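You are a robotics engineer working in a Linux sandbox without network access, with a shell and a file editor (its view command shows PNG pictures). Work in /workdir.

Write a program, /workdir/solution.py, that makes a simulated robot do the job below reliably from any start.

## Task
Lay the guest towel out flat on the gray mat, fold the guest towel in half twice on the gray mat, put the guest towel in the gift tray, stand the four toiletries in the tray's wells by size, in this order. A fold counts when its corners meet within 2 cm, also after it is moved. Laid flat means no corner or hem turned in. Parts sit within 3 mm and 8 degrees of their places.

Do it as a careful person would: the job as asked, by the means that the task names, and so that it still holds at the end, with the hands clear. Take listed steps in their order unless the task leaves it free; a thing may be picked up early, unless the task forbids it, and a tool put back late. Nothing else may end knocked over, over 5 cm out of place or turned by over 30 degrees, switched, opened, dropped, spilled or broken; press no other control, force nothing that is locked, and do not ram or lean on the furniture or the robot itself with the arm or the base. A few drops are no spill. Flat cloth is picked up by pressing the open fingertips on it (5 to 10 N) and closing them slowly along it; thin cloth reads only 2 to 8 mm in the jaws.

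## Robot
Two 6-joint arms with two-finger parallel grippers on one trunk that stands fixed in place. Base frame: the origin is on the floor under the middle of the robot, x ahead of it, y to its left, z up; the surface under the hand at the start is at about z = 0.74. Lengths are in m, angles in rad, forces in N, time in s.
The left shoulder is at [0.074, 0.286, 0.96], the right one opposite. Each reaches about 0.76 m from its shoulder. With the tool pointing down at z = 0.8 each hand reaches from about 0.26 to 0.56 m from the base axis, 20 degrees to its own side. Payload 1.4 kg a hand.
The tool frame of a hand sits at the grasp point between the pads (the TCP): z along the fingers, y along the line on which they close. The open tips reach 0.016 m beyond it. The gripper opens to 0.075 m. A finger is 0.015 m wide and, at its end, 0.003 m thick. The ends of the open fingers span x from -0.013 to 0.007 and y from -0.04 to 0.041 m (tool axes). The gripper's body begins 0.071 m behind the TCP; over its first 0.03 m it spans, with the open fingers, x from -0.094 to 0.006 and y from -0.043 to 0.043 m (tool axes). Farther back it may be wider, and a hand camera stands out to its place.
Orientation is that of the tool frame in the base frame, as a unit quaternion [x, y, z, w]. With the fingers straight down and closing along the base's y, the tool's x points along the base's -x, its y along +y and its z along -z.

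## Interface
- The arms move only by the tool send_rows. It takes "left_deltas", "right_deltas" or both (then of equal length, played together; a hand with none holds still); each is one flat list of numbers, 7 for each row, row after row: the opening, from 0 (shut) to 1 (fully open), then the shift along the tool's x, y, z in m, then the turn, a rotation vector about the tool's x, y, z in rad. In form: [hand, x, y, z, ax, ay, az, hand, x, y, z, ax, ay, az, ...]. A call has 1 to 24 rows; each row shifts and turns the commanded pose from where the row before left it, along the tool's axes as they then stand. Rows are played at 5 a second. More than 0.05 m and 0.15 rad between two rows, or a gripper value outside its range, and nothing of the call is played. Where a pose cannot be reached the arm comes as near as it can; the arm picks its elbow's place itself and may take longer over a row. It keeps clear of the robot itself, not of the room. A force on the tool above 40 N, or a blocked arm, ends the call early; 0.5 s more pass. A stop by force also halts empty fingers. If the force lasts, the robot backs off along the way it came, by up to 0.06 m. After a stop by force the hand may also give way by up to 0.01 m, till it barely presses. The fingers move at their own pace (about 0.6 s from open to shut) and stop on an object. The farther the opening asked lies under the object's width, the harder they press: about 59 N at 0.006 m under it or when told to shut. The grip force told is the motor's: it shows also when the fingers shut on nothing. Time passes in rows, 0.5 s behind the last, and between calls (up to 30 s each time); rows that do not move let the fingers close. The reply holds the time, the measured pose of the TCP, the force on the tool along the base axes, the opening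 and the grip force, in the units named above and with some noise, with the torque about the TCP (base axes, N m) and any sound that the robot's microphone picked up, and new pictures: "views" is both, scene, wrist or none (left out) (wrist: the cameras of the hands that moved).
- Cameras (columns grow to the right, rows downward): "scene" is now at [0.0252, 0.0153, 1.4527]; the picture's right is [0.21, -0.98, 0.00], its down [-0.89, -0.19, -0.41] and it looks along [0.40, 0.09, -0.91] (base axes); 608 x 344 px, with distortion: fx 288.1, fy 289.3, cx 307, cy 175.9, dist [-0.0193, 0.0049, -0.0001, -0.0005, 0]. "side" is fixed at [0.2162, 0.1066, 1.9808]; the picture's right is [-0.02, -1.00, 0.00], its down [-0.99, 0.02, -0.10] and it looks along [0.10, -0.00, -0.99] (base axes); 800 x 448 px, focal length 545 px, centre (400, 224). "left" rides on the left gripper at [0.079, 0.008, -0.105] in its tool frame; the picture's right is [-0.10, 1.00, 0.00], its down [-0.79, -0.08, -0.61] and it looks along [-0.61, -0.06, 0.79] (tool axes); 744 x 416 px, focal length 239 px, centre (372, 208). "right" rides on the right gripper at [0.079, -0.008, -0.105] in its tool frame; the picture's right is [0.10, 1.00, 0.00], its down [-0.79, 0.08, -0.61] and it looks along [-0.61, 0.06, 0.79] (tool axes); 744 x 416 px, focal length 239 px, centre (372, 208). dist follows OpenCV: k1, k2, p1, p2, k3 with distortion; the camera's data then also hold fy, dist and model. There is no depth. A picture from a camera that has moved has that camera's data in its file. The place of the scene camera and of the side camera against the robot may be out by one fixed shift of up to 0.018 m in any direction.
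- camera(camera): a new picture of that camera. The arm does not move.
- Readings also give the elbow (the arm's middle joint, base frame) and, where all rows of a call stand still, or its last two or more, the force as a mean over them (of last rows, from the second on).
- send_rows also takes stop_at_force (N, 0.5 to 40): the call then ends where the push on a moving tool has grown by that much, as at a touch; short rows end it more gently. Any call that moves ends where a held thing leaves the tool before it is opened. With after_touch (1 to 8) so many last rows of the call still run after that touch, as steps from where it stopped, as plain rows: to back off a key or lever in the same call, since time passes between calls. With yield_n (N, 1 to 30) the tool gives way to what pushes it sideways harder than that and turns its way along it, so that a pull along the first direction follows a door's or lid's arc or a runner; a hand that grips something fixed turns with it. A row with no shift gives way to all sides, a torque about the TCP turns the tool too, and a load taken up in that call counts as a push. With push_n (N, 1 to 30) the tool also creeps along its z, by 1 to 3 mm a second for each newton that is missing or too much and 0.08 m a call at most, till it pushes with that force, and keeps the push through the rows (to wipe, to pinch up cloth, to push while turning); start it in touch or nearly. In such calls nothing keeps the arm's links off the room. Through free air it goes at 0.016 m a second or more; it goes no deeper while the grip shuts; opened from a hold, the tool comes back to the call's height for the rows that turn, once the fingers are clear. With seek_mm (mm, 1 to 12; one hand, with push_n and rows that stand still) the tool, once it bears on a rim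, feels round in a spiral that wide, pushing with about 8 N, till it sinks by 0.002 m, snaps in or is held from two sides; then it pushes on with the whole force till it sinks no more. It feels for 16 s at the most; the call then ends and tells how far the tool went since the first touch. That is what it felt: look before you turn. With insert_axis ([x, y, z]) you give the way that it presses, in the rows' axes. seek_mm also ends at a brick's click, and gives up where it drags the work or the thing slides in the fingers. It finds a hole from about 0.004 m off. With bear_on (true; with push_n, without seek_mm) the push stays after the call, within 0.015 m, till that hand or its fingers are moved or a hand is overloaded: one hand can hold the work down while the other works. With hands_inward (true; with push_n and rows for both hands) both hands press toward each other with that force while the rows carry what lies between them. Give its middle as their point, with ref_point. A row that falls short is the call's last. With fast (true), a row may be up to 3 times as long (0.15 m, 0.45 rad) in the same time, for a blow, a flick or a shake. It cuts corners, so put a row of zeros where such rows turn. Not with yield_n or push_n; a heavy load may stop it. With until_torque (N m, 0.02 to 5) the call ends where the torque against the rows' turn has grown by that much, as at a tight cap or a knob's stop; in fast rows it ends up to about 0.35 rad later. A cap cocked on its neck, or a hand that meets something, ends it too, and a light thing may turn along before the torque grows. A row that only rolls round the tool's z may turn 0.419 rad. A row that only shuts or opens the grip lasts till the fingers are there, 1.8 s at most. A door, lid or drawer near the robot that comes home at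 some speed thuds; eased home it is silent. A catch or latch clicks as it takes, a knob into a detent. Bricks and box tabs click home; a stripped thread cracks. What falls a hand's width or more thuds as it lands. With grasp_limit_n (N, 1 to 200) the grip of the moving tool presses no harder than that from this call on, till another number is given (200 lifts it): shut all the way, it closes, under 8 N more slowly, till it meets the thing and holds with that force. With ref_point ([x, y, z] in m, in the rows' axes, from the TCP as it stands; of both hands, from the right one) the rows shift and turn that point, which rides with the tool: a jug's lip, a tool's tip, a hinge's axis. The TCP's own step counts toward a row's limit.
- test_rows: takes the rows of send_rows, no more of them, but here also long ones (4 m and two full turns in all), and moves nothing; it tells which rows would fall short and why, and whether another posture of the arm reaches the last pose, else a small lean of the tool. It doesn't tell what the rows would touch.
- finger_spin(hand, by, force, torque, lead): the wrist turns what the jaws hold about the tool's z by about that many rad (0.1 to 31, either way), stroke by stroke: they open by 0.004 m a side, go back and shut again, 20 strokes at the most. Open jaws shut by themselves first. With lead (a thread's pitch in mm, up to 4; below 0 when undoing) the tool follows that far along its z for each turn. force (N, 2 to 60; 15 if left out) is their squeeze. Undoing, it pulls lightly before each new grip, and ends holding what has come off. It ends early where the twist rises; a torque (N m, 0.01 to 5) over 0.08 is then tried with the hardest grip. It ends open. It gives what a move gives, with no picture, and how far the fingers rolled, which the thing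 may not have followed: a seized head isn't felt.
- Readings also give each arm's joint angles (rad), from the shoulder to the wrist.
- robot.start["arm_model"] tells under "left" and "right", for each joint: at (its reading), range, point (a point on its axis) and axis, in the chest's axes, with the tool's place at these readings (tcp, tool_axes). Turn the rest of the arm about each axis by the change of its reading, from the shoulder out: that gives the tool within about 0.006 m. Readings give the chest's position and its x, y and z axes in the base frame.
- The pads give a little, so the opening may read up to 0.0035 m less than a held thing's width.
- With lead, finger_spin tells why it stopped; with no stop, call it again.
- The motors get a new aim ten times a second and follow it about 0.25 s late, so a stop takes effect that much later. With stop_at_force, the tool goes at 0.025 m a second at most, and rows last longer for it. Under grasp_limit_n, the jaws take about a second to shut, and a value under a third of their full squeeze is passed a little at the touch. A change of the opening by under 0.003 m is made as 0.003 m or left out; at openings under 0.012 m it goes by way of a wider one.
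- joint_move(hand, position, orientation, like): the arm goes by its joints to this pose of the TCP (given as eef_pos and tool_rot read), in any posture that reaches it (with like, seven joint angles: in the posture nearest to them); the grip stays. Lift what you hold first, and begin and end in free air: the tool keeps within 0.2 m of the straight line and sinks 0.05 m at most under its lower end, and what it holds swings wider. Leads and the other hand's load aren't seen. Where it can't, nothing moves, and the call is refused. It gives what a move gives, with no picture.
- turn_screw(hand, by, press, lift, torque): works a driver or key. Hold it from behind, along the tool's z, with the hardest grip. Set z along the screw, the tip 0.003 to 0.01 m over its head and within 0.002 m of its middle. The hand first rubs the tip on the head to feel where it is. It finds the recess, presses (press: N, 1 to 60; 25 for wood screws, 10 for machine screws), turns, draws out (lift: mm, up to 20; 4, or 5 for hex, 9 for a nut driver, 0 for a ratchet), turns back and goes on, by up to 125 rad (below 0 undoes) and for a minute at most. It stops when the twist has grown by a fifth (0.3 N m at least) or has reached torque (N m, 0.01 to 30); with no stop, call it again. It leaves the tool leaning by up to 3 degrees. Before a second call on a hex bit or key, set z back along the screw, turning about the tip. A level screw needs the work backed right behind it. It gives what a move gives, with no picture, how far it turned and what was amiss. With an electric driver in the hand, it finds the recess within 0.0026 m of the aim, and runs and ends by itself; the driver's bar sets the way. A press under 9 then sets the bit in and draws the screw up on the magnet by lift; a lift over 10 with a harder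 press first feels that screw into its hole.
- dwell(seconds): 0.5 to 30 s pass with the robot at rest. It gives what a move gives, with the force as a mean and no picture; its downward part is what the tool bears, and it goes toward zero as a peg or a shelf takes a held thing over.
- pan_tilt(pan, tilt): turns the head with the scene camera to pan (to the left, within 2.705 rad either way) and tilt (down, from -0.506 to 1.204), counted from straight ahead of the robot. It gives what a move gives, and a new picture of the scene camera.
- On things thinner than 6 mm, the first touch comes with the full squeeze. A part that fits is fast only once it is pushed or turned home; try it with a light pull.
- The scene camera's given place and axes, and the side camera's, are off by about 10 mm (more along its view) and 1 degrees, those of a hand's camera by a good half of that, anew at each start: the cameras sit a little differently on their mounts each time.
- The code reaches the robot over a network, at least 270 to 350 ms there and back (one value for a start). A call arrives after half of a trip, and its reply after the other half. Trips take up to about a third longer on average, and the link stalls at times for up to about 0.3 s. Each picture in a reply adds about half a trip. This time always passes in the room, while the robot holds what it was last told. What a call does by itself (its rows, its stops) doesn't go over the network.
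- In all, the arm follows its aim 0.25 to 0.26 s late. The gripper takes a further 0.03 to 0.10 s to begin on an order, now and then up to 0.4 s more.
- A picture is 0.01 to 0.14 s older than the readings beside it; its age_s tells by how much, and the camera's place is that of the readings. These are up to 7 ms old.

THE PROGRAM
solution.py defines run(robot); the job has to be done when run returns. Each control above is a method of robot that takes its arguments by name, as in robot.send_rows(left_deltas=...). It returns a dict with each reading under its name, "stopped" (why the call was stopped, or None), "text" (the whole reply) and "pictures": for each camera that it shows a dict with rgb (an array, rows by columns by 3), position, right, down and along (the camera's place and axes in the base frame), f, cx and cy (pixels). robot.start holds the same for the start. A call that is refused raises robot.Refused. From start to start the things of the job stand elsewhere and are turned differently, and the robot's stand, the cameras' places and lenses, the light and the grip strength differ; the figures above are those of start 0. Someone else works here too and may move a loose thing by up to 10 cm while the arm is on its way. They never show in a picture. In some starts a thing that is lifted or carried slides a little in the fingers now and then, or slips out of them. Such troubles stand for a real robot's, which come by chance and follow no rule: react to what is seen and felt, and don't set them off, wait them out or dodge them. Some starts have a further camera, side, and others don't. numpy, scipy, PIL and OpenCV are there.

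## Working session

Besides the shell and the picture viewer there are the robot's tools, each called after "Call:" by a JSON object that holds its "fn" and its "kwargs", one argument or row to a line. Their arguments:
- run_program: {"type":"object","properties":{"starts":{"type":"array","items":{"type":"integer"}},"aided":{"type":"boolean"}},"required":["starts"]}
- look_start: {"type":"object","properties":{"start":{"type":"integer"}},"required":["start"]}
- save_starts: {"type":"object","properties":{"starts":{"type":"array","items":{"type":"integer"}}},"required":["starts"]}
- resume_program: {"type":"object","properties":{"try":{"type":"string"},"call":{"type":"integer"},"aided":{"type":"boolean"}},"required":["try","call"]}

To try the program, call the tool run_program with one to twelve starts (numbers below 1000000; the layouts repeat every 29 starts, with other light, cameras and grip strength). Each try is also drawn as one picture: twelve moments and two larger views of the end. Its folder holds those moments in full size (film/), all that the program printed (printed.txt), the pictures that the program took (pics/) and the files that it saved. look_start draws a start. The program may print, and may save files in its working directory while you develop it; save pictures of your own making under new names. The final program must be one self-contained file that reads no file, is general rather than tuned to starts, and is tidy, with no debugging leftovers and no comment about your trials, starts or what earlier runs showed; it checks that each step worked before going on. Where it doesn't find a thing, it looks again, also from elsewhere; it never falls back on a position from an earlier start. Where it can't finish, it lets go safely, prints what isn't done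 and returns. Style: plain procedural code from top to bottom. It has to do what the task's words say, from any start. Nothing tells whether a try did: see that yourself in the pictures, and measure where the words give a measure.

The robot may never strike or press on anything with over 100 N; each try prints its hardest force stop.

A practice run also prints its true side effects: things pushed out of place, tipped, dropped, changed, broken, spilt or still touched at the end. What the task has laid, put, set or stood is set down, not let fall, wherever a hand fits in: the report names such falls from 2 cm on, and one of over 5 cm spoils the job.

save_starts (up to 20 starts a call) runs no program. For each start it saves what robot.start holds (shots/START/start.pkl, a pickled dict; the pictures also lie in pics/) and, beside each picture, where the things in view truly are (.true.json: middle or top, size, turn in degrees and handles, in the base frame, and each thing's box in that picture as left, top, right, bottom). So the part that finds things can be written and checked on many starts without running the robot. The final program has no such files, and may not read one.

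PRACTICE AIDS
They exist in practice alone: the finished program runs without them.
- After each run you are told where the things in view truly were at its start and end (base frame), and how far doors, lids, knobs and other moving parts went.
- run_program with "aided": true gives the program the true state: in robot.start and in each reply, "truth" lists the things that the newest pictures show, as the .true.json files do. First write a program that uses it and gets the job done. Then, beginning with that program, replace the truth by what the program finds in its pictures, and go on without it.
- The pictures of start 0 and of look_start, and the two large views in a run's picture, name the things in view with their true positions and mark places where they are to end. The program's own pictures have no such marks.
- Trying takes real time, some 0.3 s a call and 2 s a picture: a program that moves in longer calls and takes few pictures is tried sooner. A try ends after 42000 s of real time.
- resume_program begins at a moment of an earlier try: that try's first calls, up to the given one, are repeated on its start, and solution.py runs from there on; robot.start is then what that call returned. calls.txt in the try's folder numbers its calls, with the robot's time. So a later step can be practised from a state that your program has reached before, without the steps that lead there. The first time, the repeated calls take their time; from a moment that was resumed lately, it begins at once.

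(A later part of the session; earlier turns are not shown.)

```bash
cd /workdir; cat src/i_fold.py; cat src/x12.py
```

```text
# ---------------------------------------------------------------- folding

POISE = 0.028


def laid_on(corner, target, inward, outward, side, inset, flap, layers, floor):
    """A grip as it lays its corner on a target near the corner below; so much cloth unrolls from the fingers."""
    end = landing(target - outward * inset, inward, side, flap, layers, floor)
    return {**end, "corner": corner, "outward": outward}


def turned_over(grip, corner, outward, inset, flap):
    """The grip as it lays its edge, turned over, on a corner that lies below."""
    end = laid_on(corner, corner, -grip["inward"], outward, -grip["side"], inset, flap, grip["layers"], MAT_TOP + grip["rise"])
    return {**end, "tilt": grip["tilt"], "jaw": grip["jaw"] + 0.015}


def follow_corners(ends, limit):
    """Shift the edges' places with the corners below them, as the hand cameras have just seen these."""
    for hand, end in ends.items():
        level = end["floor"] + 0.5 * (end["floor"] - ground(end["spot"])) - 0.002
        corner = corner_near(seen(hand), end["corner"], -end["inward"], end["outward"], level)
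        log("far", hand, end["corner"], corner, (fingertip(hand)[:2] - (end["corner"] if corner is None else corner)) @ end["inward"], fingertip(hand)[2] - MAT_TOP)
        if corner is not None and length(corner - end["corner"]) < limit:
            end.update(spot=end["spot"] + corner - end["corner"], corner=corner)
    tw("hover")


def lay_on(ends, stops, brush, first=0.05, rounds=3):
    """Line the held edges up with the corners below while the layers still slide on each other, then set them straight down."""
    follow_corners(ends, first)
    for hand, end in ends.items():
        fit_turn(hand, end)
    for stop in stops:
        if not carry({h: [hover(end, *stop)] * 3 for h, end in ends.items()}, 0.015, "wrist"):
            return False
        follow_corners(ends, 0.018)
    move({h: [clamp_step(end, 0.0, UP * POISE, 3)] for h, end in ends.items()})
    for k in range(rounds):
        goals = {h: clamp_step(end, 0.0, UP * POISE)[:2] for h, end in ends.items()}
        off = {h: goal for h, goal in goals.items() if not k or length(goal[0] - measured(h)[0]) > 0.003}
        if not off or not correct(off, "wrist"):
            break
        follow_corners({h: ends[h] for h in off}, 0.018)
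    if brush is None:
        slip_out(ends, POISE)
    else:
        set_down(ends, POISE, brush)
    return True


def first_fold(rim):
    """Lift the near hem, which draws the far one within reach, and lay it on that.

    The upper layer is laid a little to the left: it will be the inner one of the second fold, and has less far to go."""
    near_left, near_right, far_right, far_left = corners_of(rim)
    along = unit(near_left - near_right)
    ahead, grips, ends = -left_of(along), {}, {}

    def track_of(grip):
        return [hover(grip, *stop) for stop in ((0.0, 0.03, 0.3), (-0.02, 0.15, 0.2), (0.0, 0.11, 0.0), (0.04, 0.075, -0.3))]
    for hand, corner in (("right", near_right), ("left", near_left)):
        grips[hand] = clamp(corner - SIDE[hand] * along * V["inset"], ahead, -1, play=0.15)
        steady_tilt(hand, grips[hand], track_of)
    if not take(grips, rim) or not carry({h: track_of(grip) + track_of(grip)[-1:] for h, grip in grips.items()}, 0.025, "wrist"):
        return False
    for hand, grip in grips.items():
        outward = SIDE[hand] * along
        ends[hand] = turned_over(grip, grip["spot"] + ahead * 0.135 + outward * V["inset"], outward, V["inset"] - 0.003 - SIDE[hand] * V["glide"], 0.038)
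    return lay_on(ends, ((0.034, 0.042, 0.3), (0.006, 0.058, 0.1)), 0.035)


def mend_first_fold(rim, corners):
    """Take upper corners again and lay them anew; each hand's entry holds its upper and its lower corner."""
    near_left, near_right, far_right, far_left = corners_of(rim)
    along = unit(far_left - far_right)
    inward, grips, ends = left_of(along), {}, {}
    for hand, (upper, lower) in corners.items():
        outward = SIDE[hand] * along
        grips[hand] = peel(upper - outward * V["inset"], inward, 1, DEPTH, MAT_TOP + LAYER, V["slope2"])
        ends[hand] = laid_on(lower, lower + along * V["glide"], inward, outward, 1, V["inset"] - 0.003, 0.036, 1, MAT_TOP + LAYER)
        ends[hand]["jaw"] = grips[hand]["jaw"] + 0.015
    if not take(grips, rim):
        return False
    tw("peeled")
    if not carry({h: [hover(grip, *stop) for stop in ((0.004, 0.02, 0.1), (0.02, 0.045, 0.1), (0.02, 0.045, 0.1))] for h, grip in grips.items()}, 0.015, "wrist"):
        return False
    for hand, end in ends.items():
        end["tilt"] = grips[hand]["turn"][1]
    return lay_on(ends, ((0.006, 0.058, 0.1),), 0.035, 0.025)


def second_fold(rim):
    """Lay the strip's right end on its left one."""
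    near_left, near_right, far_right, far_left = corners_of(rim)
    along = unit(far_left - far_right)
    grip = clamp(far_right + unit(near_right - far_right) * V["from2"], along, 1, V["depth2"], 2, play=0.15)
    span = length(far_left - far_right) - grip["depth"]

    def track_of(grip):
        return [hover(grip, *stop) for stop in ((0.012, 0.035, 0.5), (0.06, 0.045, 0.4), (0.45 * span, 0.06, 0.0), (span - 0.095, 0.06, -0.35))]
    log("fold2", steady_tilt("left", grip, track_of))
    if not take({"left": grip}, rim) or not carry({"left": track_of(grip) + track_of(grip)[-1:]}, 0.025, "wrist"):
        return False
    end = turned_over(grip, far_left, -left_of(along), V["from2"] - 0.003, grip["depth"] + (0.02 if V["brush2"] else 0.012))
    return lay_on({"left": end}, ((0.004, 0.06, 0.1),), V["brush2"])


def mend_packet(rim, pose, top, target, outer, layers):
    """Take the top layers' corner, which lies askew of the others, and lay it on a target; outer is the corner that the others make."""
    options, floor = [], ground(pose[:2]) + LAYER * (4 - layers)
    for inward, outward in ((-ray(pose[2]), -left_of(ray(pose[2]))), (left_of(ray(pose[2])), ray(pose[2]))):
        for hand in HANDS:
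            for side in (1, -1):
                grip = {**peel(top - outward * V["inset"], inward, side, DEPTH + 0.006 * (layers - 1), floor, V["slope4"] + 0.08 * (layers - 1)), "layers": layers, "rise": LAYER * layers}
                options.append((fit_turn(hand, grip) + 60 * np.clip((target - top) @ inward, -0.03, 0.01), hand, grip, outward))
    cost, hand, grip, outward = min(options, key=lambda option: option[0])
    log("mend", hand, cost, grip["inward"], grip["side"], grip["turn"], target - top, layers)
    if not take({hand: grip}, rim):
        return False
    tw("peeled")
    if not carry({hand: [hover(grip, *stop) for stop in ((0.002, 0.015, 0.1), (0.004, 0.03, 0.1), (0.004, 0.03, 0.1))]}, 0.015, "wrist"):
        return False
    end = laid_on(outer, target, grip["inward"], outward, grip["side"], V["inset"] - 0.003, grip["depth"] + 0.006, layers, floor)
    return lay_on({hand: {**end, "tilt": grip["turn"][1], "jaw": grip["jaw"] + 0.01}}, (), 0.03, 0.02, 1)


def packet_grip(make, pose, half, how, **rest):
    """A grip on the folded towel near its stack of corners; its frame's x runs to the open end, and the corners lie to the right."""
    edge, aside, depth, side = how
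    spot, inward = ([half[0], -aside], pose[2] + np.pi) if edge == "end" else ([aside, -half[1]], pose[2] + np.pi / 2)
    return make(from_frame(spot, pose), ray(inward), side, depth, 4, play=0.1, **rest)


def hang_of(half, how):
    return 2 * half[0 if how[0] == "end" else 1] - how[2] - 0.01


def into_tray(half, how):
    """The grip as it sets the folded towel down in the middle of the tray's compartment, the towel's pose there, and what that costs."""
    options = []
    for lie in state["tray"][2] + np.array([0.5, -0.5]) * np.pi:
        pose = np.append(from_frame(COMPARTMENT, state["tray"]), lie)
        end = packet_grip(landing, pose, half, how, floor=FLOOR)
        roll = abs(wrap(end["yaw"] - bearing("left", end["spot"])))
        options.append((steady_tilt("left", end, lambda end: laying(end, hang_of(half, how), V["drag"])) + 0.3 * roll, end, pose))
    log("into", [(round(c, 2), l["turn"], l["spot"]) for c, l, _ in options])
    return min(options, key=lambda option: option[0])


def carry_packet(rim, pose, half, how, end):
    """Hang the folded towel up by all its layers near the corners, which keeps these together, and lay it down as the end grip tells."""
    grip, hang = {**packet_grip(clamp, pose, half, how), "tilt": end["turn"][1]}, hang_of(half, how)
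    if not take({"left": grip}, rim):
        return False
    tw("nipped")
    track = laying(end, hang, V["drag"])
    (top, wish), far = track[0], length(end["spot"] - grip["spot"]) > 0.1
    high = max(solid[3] for solid in state["solids"].values()) * far + hang + 0.035
    high = max(high, top[2])
    lift = [hover(grip, *stop) for stop in ((0.005, 0.04, 0.6), (0.25 * hang, 0.7 * hang, 0.4), (0.7 * hang, hang + 0.02, 0.2), (0.8 * hang, high - MAT_TOP, 0.0))]
    if not carry({"left": lift}, 0.03):
        return False
    first = aimed_angles("left")
    places = sweep("left", aimed_tip("left"), at(top, high), 4)
    if far and not carry({"left": [(place, first + (unwound("left", top, wish) - first) * k / 4) for k, place in enumerate(places)]}, 0.04):
        return False
    if not carry({"left": track[:1] * 4}, 0.03, DEV_BOTH):
        return False
    tw("over4")
    if not carry({"left": track}, 0.022):
        return False
    move({"left": [clamp_step(end, 0.0, UP * 0.012, 3)]})
    set_down({"left": end}, 0.012, V["brush3"])
    return True

DEV_VIEWS,DEV_SCENE,DEV_BOTH=None,None,'both'
def now(): return state['reply']['time_s']
def fake(): return 'fake' in os.getcwd()
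def inspect(corners,z,tag,side=False):
    for name,out,up in [('top',0.03,0.17)]+[('side',0.15,0.15)]*side:
        goals={h:peek_pose(h,at(c+d*out,z+up),at(c-d*0.012,z)) for h,(c,d) in corners.items()}
        log('peek',{h:round(g[1],2) for h,g in goals.items()})
        goals={h:g[0] for h,g in goals.items() if g[1]<10}
        if goals: travel(goals,JAW,'wrist'); tw(name+tag)
def after(tag,z):
    park(HANDS); rim,shown=towel_outline(z); return rim,tw(tag)
def look_packet(tag,heading_,order,tray=False):
    rim,c=after(tag,0.772 if tray else 0.757); pose,half=packet_pose(rim,heading_); log('packet',pose,half)
    return rim,pose,half,c[order][:,:2]
def peek_packet(pose,c,tray,side=False):
    d=unit(ray(pose[2])-left_of(ray(pose[2]))); z=(FLOOR if tray else MAT_TOP)+0.018; m=c.mean(0)
    hand=min(HANDS,key=lambda h:peek_pose(h,at(m+d*0.03,z+0.17),at(m-d*0.012,z))[1]+length(m-arm_base(h)))
    inspect({hand:(m,d)},z,'4',side)
def span(c): return length(c[:,None]-c).max()
def fix(rim,pose,half,c,order,tray,goes):
    for k in range(goes):
        e1=c[:3].mean(0)-c[3]; e2=c[:2].mean(0)-c[2:].mean(0)
        s1=span(np.vstack([c[:3],c[3]+e1])); s2=span(np.vstack([c[:2],c[2:]+e2])); n=1 if s1<s2+0.003 else 2
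        if span(c)<V['good'] and not fake() or min(s1,s2)>span(c)-0.003 and not fake() or span(c)>0.075 and not fake() or now()>V['end']: break
        local=in_frame(c[:4-n],pose); outer=from_frame([local[:,0].max(),local[:,1].min()],pose); t=in_frame(c[4-n:],pose)
        top=c[3] if n==1 else from_frame([t[:,0].max(),t[:,1].min()],pose)
        if not mend_packet(rim,pose,top,top+(e1 if n==1 else e2),outer,n): log('MISS'); let_go()
        rim,pose,half,c=look_packet('after mend%d'%n,pose[2],order,tray); peek_packet(pose,c,tray); 
    return rim,pose,half,c
def run(robot):
    global V,DEV_VIEWS
    n=startno(); robot=Spy(robot); begin(robot); v=n//29%12; state['late']=290
    E=lambda a:('end',a,0.05,-1); H=lambda a:('hem',a,0.045,1)
    V=dict(glide=0.016,inset=(0.011,0.02,0.011)[v%3],brush2=(0.04,None)[v%2],from2=0.03,depth2=0.035,slope2=(0.1,0.05,0.0)[v//4],slope4=(0.05,-0.06,-0.16)[v//2%3],
           drag=0.01,brush3=(0.04,0.0)[v//6],hows=[(E(0.01),H(0.0)),(H(0.035),E(0.025)),(E(0.025),H(0.035)),(H(0.0),E(0.01))][v%4],good=0.016,end=500); log(V)
    if fake(): survey(); truth_solids()
    else: log('survey',look_around(),state.get('mat'),state.get('tray'),true_thing('gift tray'),state['solids'].get('board'),true_thing('black prep board'))
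    state['place']=work_place(); log('place',state['place'])
    rim=lay_flat()
    if rim is None: return
    log('FLAT'); state['fine']=True; DEV_VIEWS='wrist'
    if not first_fold(rim): return log('MISS')
    rim,c=after('fold1',0.749); y=np.argsort(c[:,1]); R=y[:2][np.argsort(c[y[:2],2])]; L=y[2:][np.argsort(c[y[2:],2])]; order=[L[0],L[1],R[1],R[0]]
    if fake(): order=[3,3,2,2]
    for k in range(3):
        pairs={'left':(c[order[1],:2],c[order[0],:2]),'right':(c[order[2],:2],c[order[3],:2])}
        inspect({h:((u+l)/2,unit([1,SIDE[h]])) for h,(u,l) in pairs.items()},0.75,'2')
        bad={h:(u,l) for h,(u,l) in pairs.items() if length(u-l-[0,0.008])>(0.008 if k==0 else 0.011) or fake()}
        if not bad or k==2 or now()>V['end']-190: break
        if not mend_first_fold(rim,bad): log('MISS'); let_go()
        rim,c=after('mend1 '+' '.join(bad),0.749)
    if not second_fold(rim): return log('MISS')
    rim,pose,half,c=look_packet('fold2',np.pi/2,order); peek_packet(pose,c,False,True)
    rim,pose,half,c=fix(rim,pose,half,c,order,False,2 if now()<V['end']-170 else 1)
    if now()<V['end']-110 or fake():
        how=V['hows'][0]; log('op',how); end=packet_grip(landing,pose,half,how); steady_tilt('left',end,lambda e:laying(e,hang_of(half,how),V['drag']))
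        if not carry_packet(rim,pose,half,how,end): log('MISS'); let_go()
        rim,pose,half,c=look_packet('after '+how[0],pose[2],order); peek_packet(pose,c,False)
        if now()<V['end']-110: rim,pose,half,c=fix(rim,pose,half,c,order,False,1)
    if now()>V['end']: return
    how=V['hows'][1]; log('op',how); cost,end,goal=into_tray(half,how)
    if not carry_packet(rim,pose,half,how,end): return log('MISS')
    rim,pose,half,c=look_packet('after tray '+how[0],goal[2],order,True); log('lies',in_frame(pose,state['tray'])-COMPARTMENT,wrap(pose[2]-goal[2])); peek_packet(pose,c,True)
    fix(rim,pose,half,c,order,True,2)
```

```bash
cd /workdir; cat src/f_hand.py src/g_towel.py src/b_move.py
```

```text
# ---------------------------------------------------------------- room for the hands

PLATE_EDGE, PLATE_TOP, PLATE_HALF = 0.16, 0.875, 0.45
SAFE, ROLL = 0.875, 1.95
EASES = np.stack(np.meshgrid([0, 0.12, -0.12, 0.25, -0.25, 0.45, -0.45, 0.7, -0.7], np.arange(-18, 19) * 0.08,
                             np.arange(-18, 19) * 0.08), -1).reshape(-1, 3)


def grip_axes(angles):
    """Tool axes from yaw, cant (the fingers lean along their closing line) and tilt (they lean toward the yaw)."""
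    return Rotation.from_euler("ZXY", np.asarray(angles, float) * [1, 1, -1] + [0, 0, np.pi]).as_matrix()


def grip_angles(R):
    yaw, cant, rest = Rotation.from_matrix(R).as_euler("ZXY")
    return np.array([yaw, cant, wrap(np.pi - rest)])


def box_points(low, high, count):
    grid = np.stack(np.meshgrid(*[np.linspace(a, b, n) for a, b, n in zip(low, high, count)], indexing="ij"), -1)
    return grid[((grid == low) | (grid == high)).any(-1)]


def hand_points(hand, jaw):
    """Points on the fingers, the gripper's body, the camera and the wrist, in the tool frame."""
    along = np.linspace(0.15, 1, 6)[:, None, None]
    base = box_points([-0.06, 0, -0.06], [0.013, 0.024, -0.06], (4, 2, 1))
    tip = np.column_stack([np.interp(base[:, 0], [-0.06, 0.013], [-0.007, 0.007]), base[:, 1] / 8, np.full(len(base), TIP)])
    finger = (tip + along * (base - tip)).reshape(-1, 3) + [0, jaw / 2, 0]
    camera = box_points([-0.012] * 3, [0.012] * 3, (2, 2, 2)) @ turn([0, 0.66, 0])
    camera = np.vstack([camera, np.outer([0.3, 0.6], [-0.09, 0, 0.02])]) + [0.088, 0.009 * SIDE[hand], -0.116]
    ring = at(ray(np.arange(8) * np.pi / 4) * 0.04, 0.0) + WRIST * [1, 1, 0]
    return np.vstack([finger, finger * [1, -1, 1], box_points([-0.1, -0.058, -0.105], [0.012, 0.058, -0.062], (5, 5, 2)),
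                      camera, ring - UP * 0.13, ring - UP * 0.17, ring - UP * 0.21])


def clearance(points, without=()):
    """How far points are from the table, the robot's plate and all that stands on the table."""
    x, z = points[..., 0], points[..., 2]
    gap = np.minimum(z - MAT_TOP, np.maximum(x - PLATE_EDGE, np.maximum(z - PLATE_TOP, np.abs(points[..., 1]) - PLATE_HALF)))
    for name, (pose, half, rounding, top) in state["solids"].items():
        low = z < top + 0.02
        if name not in without and low.any():
            beside = box_distance(in_frame(points[low], pose), half) - rounding
            gap[low] = np.minimum(gap[low], np.maximum(beside, z[low] - top))
    return gap


def shortfall(hand, tips, axes, jaw=0.0, without=()):
    """By how much fingertip poses miss the arm's reach or the room that the hand needs; zero where they don't."""
    places = tips - axes[..., 2] * TIP
    lack = np.maximum(1 - reach_margin(hand, places, axes) / 0.09, 0)
    tried = np.argsort(lack, kind="stable")[:np.clip((lack == 0).sum(), 12, 300)]
    points = hand_points(hand, jaw)
    room = clearance(places[tried, None] + points @ axes[tried].transpose(0, 2, 1), without)
    lack += 20
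    lack[tried] += np.maximum(np.minimum(0.007, (TIP - points[:, 2]) * 0.1) - room, 0).max(-1) / 0.005 - 20
    return np.where(lack < 1e-9, 0.0, lack)


def cheapest(options, cost, lack_of):
    """The cheapest option that lacks nothing, and its cost; failing that, the nearest one, at a cost above 10."""
    best = None, np.inf
    for part in filter(len, np.split(np.argsort(cost), [1, 40, 300, 1200, 4000])):
        lack = lack_of(options[part])
        price = np.where(lack > 0, 10 + lack + 0.1 * cost[part], cost[part])
        if price.min() < best[1]:
            best = options[part[price.argmin()]], price.min()
        if best[1] < 10:
            break
    return best


def eased(hand, tip, wish, jaw=0.0, without=()):
    """The angles nearest to the wished ones that reach and room allow at a fingertip place, and their cost."""
    yaw = bearing(hand, tip) + np.clip(wrap(wish[0] - bearing(hand, tip)), -ROLL, ROLL)
    options = np.array([yaw, wish[1], wish[2]]) + EASES
    cost = length(EASES * [1.2, 0.45, 1]) + 5 * (np.abs(options[:, 1]) > 1.45)
    return cheapest(options, cost, lambda angles: shortfall(hand, tip, grip_axes(angles), jaw, without))


def tip_step(tip, R, jaw=None, rows=1):
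    return step(np.asarray(tip) - R[:, 2] * TIP, R, jaw, rows)


def air_step(hand, tip, wish, jaw=None, rows=1):
    angles = eased(hand, tip, wish, state["jaw"][hand] if jaw is None else jaw)[0]
    return tip_step(tip, grip_axes(angles), jaw, rows)


def aimed_tip(hand):
    p, R = state["aim"][hand]
    return p + R[:, 2] * TIP


def unwound(hand, tip, angles):
    """The angles with the yaw as the wrist has to turn to it."""
    return np.array([bearing(hand, tip) + wrap(angles[0] - bearing(hand, tip)), angles[1], angles[2]])


def aimed_angles(hand):
    return unwound(hand, aimed_tip(hand), grip_angles(state["aim"][hand][1]))


def sweep(hand, start, end, count):
    """Evenly spaced places from one to another that keep round the arm's own base."""
    run = np.linspace(0, 1, count + 1)
    turned, out = (a + (b - a) * run for a, b in zip(*[(bearing(hand, p), length(p[:2] - arm_base(hand))) for p in (start, end)]))
    return at(arm_base(hand) + ray(turned) * out[:, None], start[2] + (end[2] - start[2]) * run)


def way(hand, tip, wish, jaw=None):
    """A path over everything on the table to a fingertip place."""
    start, first, last = aimed_tip(hand), aimed_angles(hand), unwound(hand, tip, wish)
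    near = length(tip[:2] - start[:2]) < 0.04 and abs(last[0] - first[0]) < 0.3
    places = sweep(hand, *(at(p, max(p[2], 0 if near else SAFE)) for p in (start, tip)), 4)
    path = [air_step(hand, place, first + (last - first) * k / 4, jaw if k == 4 else None) for k, place in enumerate(places)]
    return path + [air_step(hand, tip, wish, jaw)]


def travel(goals, jaw=None, views=None):
    """Take hands to their goals (fingertip place and wished angles) by way of a safe height."""
    rest = [step(rows=3 if views else 1)]
    there = move({h: way(h, np.asarray(tip, float), wish, jaw) + rest for h, (tip, wish) in goals.items()}, 0.09, views)
    for hand in goals:
        (p, R), (sent_p, sent_R) = reading(hand), state["sent"][hand]
        if length(p - sent_p) > 0.014 or length(turn_vector(R @ sent_R.T)) > 0.05:
            state["sent"][hand], state["aim"][hand] = (p, R), measured(hand)
    return there


def park(hands):
    away = [h for h in hands if length(state["aim"][h][0] - PARK[h][0]) > 0.03]
    return not away or travel({h: (PARK[h][0] - UP * TIP, grip_angles(PARK[h][1])) for h in away}, JAW)


def peek_pose(hand, eye, target):
    """The fingertip place and angles with which a hand's camera shows a target from a place, and their cost."""
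    angles = np.stack(np.meshgrid(bearing(hand, eye) + np.linspace(-1.9, 1.9, 27), np.linspace(-0.6, 0.6, 5),
                                  np.linspace(-0.6, 0.7, 14)), -1).reshape(-1, 3)
    axes = grip_axes(angles)
    sight = (target - eye) @ axes
    tips = eye - axes @ [0.079, 0.008 * SIDE[hand], -0.105 - TIP]
    cost = 5 * np.abs(np.arctan2(-sight[:, 0], sight[:, 2]) - 0.25) + (sight[:, 1] / length(sight)) ** 2 * 2
    cost += np.abs(angles - aimed_angles(hand) * [1, 0, 0]) @ [0.1, 0.5, 0.2]
    best, price = cheapest(np.arange(len(cost)), cost, lambda k: shortfall(hand, tips[k], axes[k], JAW))
    return (tips[best], angles[best]), price

# ---------------------------------------------------------------- seeing the towel

LONG, SHORT, CLOTH_TOP = 0.376, 0.258, 0.745


def cloth(view):
    glare = (view["rgb"][..., 2] > 245) * (view["yellow"] < -0.04)
    return ramp(np.maximum(-view["yellow"], 2.6 * view["red"] * glare), 0.12, 0.22) * (view["red"] > -0.05) * ~view["hidden"]


def outline(view, centre, size, cell, z=CLOTH_TOP):
    """The rim of the largest patch of cloth around a place, anticlockwise, and which of its points are really seen."""
    grid = plan_grid(cell, centre - size, centre + size)
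    pixels = project(view, at(grid, z))
    mask = grown(grown(sample(cloth(view), pixels) > 0.5, 1), -1)
    rims = cv2.findContours(mask.astype(np.uint8), cv2.RETR_EXTERNAL, cv2.CHAIN_APPROX_NONE)[0]
    rim = max(rims, key=cv2.contourArea)[:, 0, ::-1] if rims else []
    if len(rim) * cell < 0.08:
        return None, None
    blind = sample(view["hidden"], pixels, 1.0) > 0
    blind[[0, -1]] = blind[:, [0, -1]] = True
    points, shown = grid[rim[:, 0], rim[:, 1]], ~grown(blind, 3)[rim[:, 0], rim[:, 1]]
    run = np.append(0, np.cumsum(length(np.roll(points, -1, 0) - points)))
    even = np.searchsorted(run, np.arange(0, run[-1], 0.002)) % len(points)
    points, shown = points[even], shown[even]
    return (points, shown) if area(points) > 0 else (points[::-1], shown[::-1])


def area(rim):
    return 0.5 * (left_of(rim) * np.roll(rim, -1, 0)).sum()


def tips(rim, shown):
    """The rim's pointed places: where, their angle, and which way the rim runs on from them and back."""
    span = min(16, len(rim) // 5)
    ahead, behind = unit(np.roll(rim, -span, 0) - rim), unit(np.roll(rim, span, 0) - rim)
    angle = np.arctan2((left_of(ahead) * behind).sum(1), (ahead * behind).sum(1)) % (2 * np.pi)
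    sharpest = (angle == ndimage.minimum_filter1d(angle, span, mode="wrap")) & (angle < 2.3) & shown
    found = []
    for k in np.nonzero(sharpest)[0]:
        around = np.roll(rim, span + 2 - k, 0)[:2 * span + 5]
        on, back = unit(around[-3:].mean(0) - around[span + 5:span + 8].mean(0)), unit(around[:3].mean(0) - around[span - 3:span].mean(0))
        nose = around[span - 3:span + 8]
        found.append(dict(at=nose[np.argmin(nose @ (on + back))], angle=angle[k], index=k, on=on, back=back))
    return found


def towel_outline(z=CLOTH_TOP):
    return outline(look("scene"), state["mat"][:2], 0.6, 0.002, z)


def drift(view, rim, spot, size, z=CLOTH_TOP):
    """How far a hand camera sees the cloth around a spot shifted from this rim; None where they don't match."""
    near, shown = outline(view, spot, size + 0.03, 0.0015, z)
    near = [] if near is None else near[shown & (length(near - spot) < size)]
    if len(near) < 15:
        return None
    tree, shift = cKDTree(np.vstack([rim, (rim + np.roll(rim, 1, 0)) / 2])), np.zeros(2)
    for cell, blur in ((0.003, 0.005), (0.0005, 0.003)):
        shifts = shift + plan_grid(cell, [-6 * cell] * 2, [6.5 * cell] * 2).reshape(-1, 2)
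        match = np.exp(-0.5 * (tree.query(near - shifts[:, None])[0] / blur) ** 2).mean(1)
        shift = shifts[np.argmax(match - (length(shifts) / 0.05) ** 2)]
    return shift if match.max() > 0.35 else None


def bow(rim, a, b):
    """How far the rim strays from the straight line between two of its points."""
    first, last = (np.argmin(length(rim - p)) for p in (a, b))
    between = np.roll(rim, -first, 0)[:(last - first) % len(rim) + 1]
    return np.abs((between - a) @ left_of(unit(b - a))).max()


def corners_of(rim):
    """Where the sides of a four-sided rim meet: near left, near right, far right, far left."""
    angle = wrap(np.radians(cv2.minAreaRect(rim.astype(np.float32))[2]), np.pi / 2)
    corners = []
    for k in np.argmax(rim @ ray(angle + np.pi * np.array([0.75, 1.25, 1.75, 0.25])).T, 0):
        around = np.roll(rim, -k, 0)
        sides = [cv2.fitLine(part.astype(np.float32), cv2.DIST_L2, 0, 1e-4, 1e-4)[:, 0] for part in (around[7:35], around[-34:-6])]
        normals = np.array([left_of(side[:2]) for side in sides])
        square = abs(np.linalg.det(normals)) > 0.7
        corners.append(np.linalg.solve(normals, [n @ side[2:] for n, side in zip(normals, sides)]) if square else rim[k])
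    return np.array(corners, float)


def unevenness(rim, shown, size):
    """How far the rim is from a rectangle of this size (ahead, sideways); 1 is the limit."""
    corners = corners_of(rim)
    after = np.roll(corners, -1, 0)
    sides = length(after - corners) - np.tile(size[::-1] - 0.007, 2)
    diagonals = length(corners[:2] - corners[2:]) - length(size - 0.007)
    cut = cKDTree(rim).query(corners)[0]
    bows = [bow(rim, a, b) for a, b in zip(corners, after)]
    return np.array([np.abs(sides).max() / 0.015, np.abs(diagonals).max() / 0.018, cut.max() / 0.0088, max(bows) / 0.016, 2.0 * (~shown).any()])


def corner_near(view, guess, ahead, outward, z):
    """Where a hand camera sees the corner that points ahead and outward, near a guess; None if it doesn't."""
    rim, shown = outline(view, guess, 0.09, 0.0015, z)
    if rim is None or not shown.any():
        return None
    a, b = ((rim[shown] - guess) @ np.column_stack([ahead, outward])).T
    tip = np.argmax(a + 0.6 * b)
    hem = a[(np.abs(b - b[tip] + 0.025) < 0.017) & (np.abs(a - a[tip]) < 0.012)]
    side = b[(np.abs(a - a[tip] + 0.017) < 0.01) & (np.abs(b - b[tip]) < 0.01)]
    return guess + ahead * np.median(hem) + outward * np.median(side) if min(len(hem), len(side)) > 3 else None


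def packet_pose(rim, expected):
    """The middle and heading of a four-sided rim, the heading nearest to an expected one, and half its length and width."""
    angle = expected + wrap(np.radians(cv2.minAreaRect(rim.astype(np.float32))[2]) - expected, np.pi / 2)
    low, high = np.percentile(in_frame(rim, np.array([0.0, 0.0, angle])), [2, 98], axis=0)
    return np.append(from_frame((low + high) / 2, np.array([0.0, 0.0, angle])), angle), (high - low) / 2

# ---------------------------------------------------------------- moving

def reading(hand, reply=None):
    reply = reply or state["reply"]
    return np.array(reply[hand + "_eef_pos"]), Rotation.from_quat(reply[hand + "_tool_rot"]).as_matrix()


def measured(hand):
    return true_pose(hand, *reading(hand))


def fingertip(hand):
    p, R = measured(hand)
    return p + R[:, 2] * TIP


def grip_width(hand):
    return state["reply"][hand + "_grip_width"]


def begin(robot):
    state.clear()
    state.update(robot=robot, reply=robot.start, head=np.zeros(6), cast={}, solids={}, things={})
    state["error"] = {h: np.zeros(13) for h in HANDS}
    state["mount"] = {h: np.zeros(3) for h in HANDS}
    state["sent"] = {h: reading(h) for h in HANDS}
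    state["aim"] = {h: reading(h) for h in HANDS}
    state["jaw"] = {h: min(grip_width(h), JAW) for h in HANDS}


def step(p=None, R=None, jaw=None, rows=1):
    """One leg of a path; what is left out stays as it was."""
    return p, R, jaw, rows


def move(paths, speed=0.045, views=None, **options):
    """Play paths of equally many legs, one for each hand that moves; speed is in m a row.

    Returns whether they were played to their end."""
    fast = speed > 0.045
    spin = 0.33 if fast else 0.125
    poses = {h: [(*state["aim"][h], state["jaw"][h])] for h in paths}
    for legs in zip(*paths.values()):
        ends, count = {}, 1
        for hand, (p, R, jaw, rows) in zip(paths, legs):
            p0, R0, jaw0 = poses[hand][-1]
            shift = np.zeros(3) if p is None else np.asarray(p, float) - p0
            twist = np.zeros(3) if R is None else turn_vector(R0.T @ R)
            ends[hand] = shift, twist, 0.0 if jaw is None else jaw - jaw0
            count = max(count, rows, int(np.ceil(max(length(shift) / speed, length(twist) / spin) - 1e-6)))
        for hand, (shift, twist, widen) in ends.items():
            p0, R0, jaw0 = poses[hand][-1]
            poses[hand] += [(p0 + shift * t, R0 @ turn(twist * t), jaw0 + widen * t)
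                            for t in np.arange(1, count + 1) / count]
    total, first, misses = len(next(iter(poses.values()))) - 1, 0, 0
    while first < total:
        last = min(first + 24, total)
        call, sent = dict(options), {}
        for hand, track in poses.items():
            rows, sent[hand] = [], [state["sent"][hand]]
            for before, (p, R, jaw) in zip(track[first:last], track[first + 1:last + 1]):
                p0, R0 = sent[hand][-1]
                still = length(p - before[0]) < 1e-9 and np.abs(R - before[1]).max() < 1e-9
                p1, R1 = (p0, R0) if still else reading_for(hand, p, R)
                shift, twist = R0.T @ (p1 - p0), turn_vector(R0.T @ R1) * (not still)
                scale = 1 / max(1, length(shift) / (0.149 if fast else 0.0495), length(twist) / (0.44 if fast else 0.148))
                rows += [np.clip(jaw / JAW, 0, 1), *shift * scale, *twist * scale]
                sent[hand].append((p0 + R0 @ shift * scale, R0 @ turn(twist * scale)))
            call[hand + "_deltas"] = [float(v) for v in rows]
        if fast:
            call["fast"] = True
        if views and last == total:
            call["views"] = views
        reply = state["reply"] = state["robot"].send_rows(**call)
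        short = {h: int(row) for h, row in re.findall(r"(left|right) hand out of reach.*?row (\d+)", reply["text"])}
        played = min(short.values(), default=last - first)
        for hand, track in poses.items():
            state["sent"][hand] = sent[hand][played]
            state["aim"][hand], state["jaw"][hand] = track[first + played][:2], track[first + played][2]
            p, R = reading(hand)
            astray = length(p - sent[hand][played][0]) > (0.05 if state["jaw"][hand] == 0 else 0.03)
            if reply["stopped"] or hand in short or "push_n" in options or astray:
                row = np.argmin([length(q - p) + 0.1 * length(turn_vector(R.T @ Q)) - 1e-6 * k
                                 for k, (q, Q) in enumerate(sent[hand])])
                state["sent"][hand] = p, R if hand in short or reply["stopped"] else sent[hand][row][1]
                state["aim"][hand] = true_pose(hand, *state["sent"][hand])
                if reply["stopped"]:
                    state["jaw"][hand] = track[first + max(row, 1)][2]
        first, misses = first + max(played, 1), misses + bool(short)
        if reply["stopped"] or misses > 8:
            return False
    return all(length(state["aim"][h][0] - track[-1][0]) < 0.015 for h, track in poses.items()) or not short


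def correct(goals, views=None, gain=1.0):
    """Aim the soft arms past their goals (position and axes) by what they miss.

    Each joint comes to rest from the same side every time, so that its friction repeats."""
    paths = {}
    for hand, (p, R) in goals.items():
        (now_p, now_R), (aim_p, aim_R) = measured(hand), state["aim"][hand]
        shift, twist = p - now_p, turn_vector(R @ now_R.T)
        aim_p = aim_p + shift * min(gain, 0.04 / max(length(shift), 1e-9))
        aim_R = turn(twist * min(0.8 * gain, 0.15 / max(length(twist), 1e-9))) @ aim_R
        back = true_pose(hand, aim_p, aim_R, np.array([1, -1, -1, 1, -1, 1, 0, 0, 0, 0]) * 0.012)
        paths[hand] = [step(*back, rows=2), step(), step(aim_p, aim_R, rows=2), step(rows=3)]
    return move(paths, views=views)


def settle(goals, within=0.002, tries=2):
    for _ in range(tries):
        off = {h: (p, R) for h, (p, R) in goals.items()
               if length(p - measured(h)[0]) > within or length(turn_vector(R @ measured(h)[1].T)) > 0.025}
        if not off or not correct(off):
            break
```

```bash
cd /workdir; cat src/a_base.py src/dev.py src/l_main.py
```

```text
import re

import numpy as np
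import cv2
from scipy import ndimage
from scipy.spatial import cKDTree
from scipy.spatial.transform import Rotation

HANDS = ("left", "right")
SIDE = {"left": 1.0, "right": -1.0}
UP = np.array([0.0, 0.0, 1.0])
JAW = 0.075
TIP = 0.016
TABLE = 0.74

state = {}


def unit(v):
    v = np.asarray(v, float)
    return v / np.maximum(np.linalg.norm(v, axis=-1, keepdims=True), 1e-12)


def length(v):
    return np.linalg.norm(v, axis=-1)


def turn(vector):
    return cv2.Rodrigues(np.asarray(vector, float))[0]


def turn_vector(matrix):
    return Rotation.from_matrix(matrix).as_rotvec()


def wrap(angle, period=2 * np.pi):
    return (angle + period / 2) % period - period / 2


def heading(v):
    return float(np.arctan2(v[1], v[0]))


def ray(angle):
    return np.stack([np.cos(angle), np.sin(angle)], -1)


def left_of(v):
    return np.asarray(v)[..., 1::-1] * [-1, 1]


def at(xy, z):
    xy = np.asarray(xy, float)[..., :2]
    return np.concatenate([xy, np.zeros_like(xy[..., :1]) + np.asarray(z)[..., None]], -1)


# ---------------------------------------------------------------- the arms

LOW = np.array([-2.58, -1.535, 0.035, -1.535, 0.035, -2.059])
HIGH = np.array([3.02, 2.059, 3.054, 1.535, 3.106, 2.059])
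UPPER_ARM, FOREARM, CROOK = 0.264, np.hypot(0.245, 0.06), np.arctan2(0.06, 0.245)
WRIST = np.array([-0.044, 0.0, -0.1664])


def arm_base(hand):
    return np.array([0.06, 0.3 * SIDE[hand]])


def bearing(hand, p):
    return heading(np.asarray(p)[:2] - arm_base(hand))


def tool_axes(yaw, tilt=0.0, toward=0.0):
    """Fingers down, turned by yaw, then leaned so that they point toward a heading."""
    lean = turn(np.array([np.sin(toward), -np.cos(toward), 0.0]) * tilt)
    return lean @ turn(UP * yaw) @ np.diag([-1.0, 1.0, -1.0])


def joint_angles(hand, p, R):
    """Joint angles for tool poses (any leading shape), and the arm's spare length."""
    wrist = p + R @ WRIST
    d = wrist[..., :2] - arm_base(hand)
    azimuth = np.arctan2(d[..., 1], d[..., 0])
    out = at(ray(azimuth), 0.0)
    across = at(left_of(out), 0.0)
    z = R[..., 2]
    pitch = np.arctan2((z * out).sum(-1), z[..., 2]) % (2 * np.pi)
    hinge = out * np.cos(pitch)[..., None] - UP * np.sin(pitch)[..., None]
    swing = np.arcsin(np.clip((z * across).sum(-1), -1, 1))
    roll = np.arctan2(-(hinge * R[..., 1]).sum(-1), (hinge * R[..., 0]).sum(-1))
    r = length(d) - 0.02 - 0.074 * np.sin(pitch)
    h = wrist[..., 2] - 0.96 - 0.074 * np.cos(pitch)
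    span = np.hypot(r, h)
    bend = np.arccos(np.clip((span ** 2 - UPPER_ARM ** 2 - FOREARM ** 2) / (2 * UPPER_ARM * FOREARM), -1, 1))
    shoulder = np.arctan2(r, h) - np.arctan2(FOREARM * np.sin(bend), UPPER_ARM + FOREARM * np.cos(bend))
    elbow = bend + CROOK
    s = SIDE[hand]
    q = np.stack([-s * azimuth, shoulder, elbow, pitch - shoulder - elbow, np.pi / 2 + s * swing, -s * roll], -1)
    return q, UPPER_ARM + FOREARM - span


def reach_margin(hand, p, R):
    """How far inside its limits the arm is at these poses, in rad; below zero is out of reach."""
    q, spare = joint_angles(hand, p - state["error"][hand][7:10], R)
    q -= state["error"][hand][:6] * [-SIDE[hand], 1, 1, 1, -SIDE[hand], -SIDE[hand]]
    return np.minimum(np.minimum(q - LOW, HIGH - q).min(-1), spare * 10)


def joint_lines(hand, p, R):
    """Each joint's axis, a point on it, and the lever at which the hand's weight bends it."""
    q = joint_angles(hand, p, R)[0]
    out = at(ray(-SIDE[hand] * q[0]), 0.0)
    across = at(left_of(out), 0.0)
    pitches = np.array([np.pi / 2, q[1], q[1] + q[2] - CROOK, q[1:4].sum(), q[1:4].sum() + np.pi / 2])
    links = np.outer(np.sin(pitches), out) + np.outer(np.cos(pitches), UP)
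    points = at(arm_base(hand), 0.96) + np.cumsum(links * [[0.02], [UPPER_ARM], [FOREARM], [0.074], [0]], 0)
    points = np.vstack([at(arm_base(hand), 0.96), points])
    levers = (points[5] + 0.05 * R[:, 2] - points) @ out * [0, 1, 1, 1, 0, 0]
    return [UP, across, across, across, links[4], R[:, 2]], points, levers


def true_pose(hand, p, R, error=None, lines=None):
    """Where the tool really is at a reading; error holds six joint offsets, a sag and a shift."""
    error = state["error"][hand] if error is None else error
    axes, points, levers = lines or joint_lines(hand, p, R)
    for k in range(5, -1, -1):
        bent = turn(axes[k] * (error[k] + error[6] * levers[k]))
        p, R = points[k] + bent @ (p - points[k]), bent @ R
    return p + error[7:10], R


def reading_for(hand, p, R):
    """The reading at which the tool really is at this pose."""
    read_p, read_R = p, R
    for _ in range(4):
        got_p, got_R = true_pose(hand, read_p, read_R)
        read_p, read_R = read_p + p - got_p, turn(turn_vector(R @ got_R.T)) @ read_R
    return read_p, read_R


# ---- DEV
import os, pickle, time as _time
np.set_printoptions(precision=4,suppress=True,linewidth=200)
def startno(): return int(os.getcwd().split('start')[-1].split('_')[0])
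def log(*a):
    with open('log.txt','a') as f: print(f"[{state['reply']['time_s']:.0f}]" if state else '',*a,file=f)
class Spy:
    def __init__(s,robot):
        os.makedirs('pics',exist_ok=True); s.r=robot; s.start=robot.start; s.Refused=robot.Refused; s.seen=set(os.listdir('pics')); s.n=0; s.t0=_time.time(); s.truth=robot.start.get('truth'); s.known={}; s.note(s.truth)
        s.rec('start',{},robot.start,sorted(f for f in s.seen if f.endswith('png')))
    def note(s,t):
        for th in (t if isinstance(t,list) else t['things']) if t else []:
            if 'centre' in th: s.known[th['name']]=th
    def rec(s,name,kw,r,files):
        d={k:v for k,v in r.items() if k!='pictures'}
        d['pictures']={c:{k:v for k,v in p.items() if k!='rgb'} for c,p in (r.get('pictures') or {}).items()}
        with open('trace.pkl','ab') as f: pickle.dump(dict(n=s.n,call=name,kw=kw,reply=d,files=files,real=_time.time()-s.t0,aim=dict(state.get('aim',{})),mount=dict(state.get('mount',{})),st={k:state.get(k) for k in ('error','head','cast','mat','mount','tray','solids','things')}),f)
    def __getattr__(s,name):
        fn=getattr(s.r,name)
        def call(**kw):
            r=fn(**kw); s.n+=1
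            now=set(os.listdir('pics')); files=sorted(f for f in now-s.seen if f.endswith('png')); s.seen=now
            s.rec(name,kw,r,files)
            if r.get('truth'): s.truth=r['truth']; s.note(s.truth)
            hs=[h for h in HANDS if h+'_deltas' in kw]
            with open('log.txt','a') as f:
                print(f"  #{s.n} t={r.get('time_s')} real={_time.time()-s.t0:.0f} {name}",{k:(len(v)//7 if 'deltas' in k else v) for k,v in kw.items()},
                  *[f"{h[0]} {r[h+'_eef_pos']} F{r[h+'_ft_force']} w{r[h+'_grip_width']} g{r[h+'_finger_force']}" for h in hs if h+'_eef_pos' in r],(r.get('stopped') or '')[:90],['NOTE '+l[:170] for l in r['text'].split('\n') if 'out of reach' in l or 'leant' in l or 'sound' in l or 'thud' in l] or '',files,file=f)
            return r
        return call
def true_thing(name): return state['robot'].known.get(name)
def tw(tag=''):
    T=true_thing('guest towel')
    if T is None: log(tag,'no towel'); return state.get('T')
    c=np.array(T['own_corners']); state['T']=c
    log(tag,'TOWEL',c.tolist(),'open',T['lies_open'],'top',T['top_z'],'edges',np.round(np.linalg.norm(c-np.roll(c,-1,0),axis=1),3),'diag',np.round(np.linalg.norm(c[:2]-c[2:],axis=1),3))
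    return c
def truth_solids():
    t,b=true_thing('gift tray'),true_thing('black prep board')
    if t: state['tray']=np.array([*t['centre'][:2],np.radians(t['yaw'])]); state['solids'].update(tray_solids(state['tray']))
    state['solids']['board']=(np.array([*b['centre'][:2],np.radians(b['yaw']+90)]) if b else state['mat']+[-0.01,-0.28,0],BOARD_HALF,0,BOARD_TOP)
    for k in ['hand cream pot','bath salts tube','rose oil vial','balm stick']:
        t=true_thing(k)
        if t: state['solids'][k]=(np.array([*t['centre'][:2],0]),np.zeros(2),max(t['size'][:2])/2,t['foot_top_z'][1])
def next_job():
    import json,fcntl
    with open('/workdir/tmp/queue.json','r+') as f:
        fcntl.flock(f,fcntl.LOCK_EX); q=json.load(f); job=q.pop(0); f.seek(0); f.truncate(); json.dump(q,f)
    return job
def restore(run):
    t=state['reply']['time_s']; tr=[]
    with open(f'/workdir/runs/{run}/trace.pkl','rb') as f:
        while True:
            try: tr.append(pickle.load(f))
            except EOFError: break
    k=min(range(len(tr)-1),key=lambda k:abs((tr[k]['reply'].get('time_s') or -9)-t))
    state.update({a:b for a,b in tr[k+1]['st'].items() if b is not None}); state['aim']=tr[k+1]['aim']
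    state['sent']={h:reading_for(h,*state['aim'][h]) for h in HANDS}
    state['jaw']={h:(0.0 if grip_width(h)<0.015 else min(grip_width(h),JAW)) for h in HANDS}
    for e in tr[:k+1]: state['robot'].note(e['reply'].get('truth'))
    log('restored',run,tr[k]['n'],t,tr[k]['reply']['time_s'])
def play(legs,**k):
    return move({h:[l[h] for l in legs] for h in legs[0]},**k)
NAMES={'pot':'hand cream pot','tube':'bath salts tube','vial':'rose oil vial','balm':'balm stick'}
def off_truth(name,foot,axes):
    t=true_thing(NAMES[name])
    return 'no truth' if t is None else f"off {np.round((foot+axes[:,2]*TOILETRIES[name][4]/2-t['centre'])*1000,1)} tilt {np.degrees(np.arccos(min(axes[2,2],1))):.0f}/{t['tilt']}"
def truth_in_well(name):
    t,y=true_thing(NAMES[name]),true_thing('gift tray')
    if t is None or y is None: return 'no truth'
    return f"TRUE {np.round((t['centre'][:2]-from_frame([WELL_LINE,WELLS[name][0]],np.array([*y['centre'][:2],np.radians(y['yaw'])])))*1000,1)} z {t['foot_top_z'][0]} tilt {t['tilt']}"
def true_pair(a,b):
    if state.get('T') is None: return '??'
    return ''.join('ABCD'[d.argmin()] if d.min()<0.02 else '-' for d in [length(state['T'][:,:2]-p) for p in (a,b)])
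def dev_late(): return state['reply']['time_s']>state.get('late',1e9)


# ---------------------------------------------------------------- the job

def look_around():
    """Learn how the robot stands, and where mat, tray, board and toiletries are; returns whether all of them showed."""
    if not any(survey() and state["tray"] is not None for _ in range(3)):
        return False
    note_tray(state["tray"])
    for view in other_views():
        board = find_board(view, state["tray"])
        if board is not None:
            state["solids"]["board"] = board, BOARD_HALF, 0.0, BOARD_TOP
            break
    take_stock(set())
    return True
```

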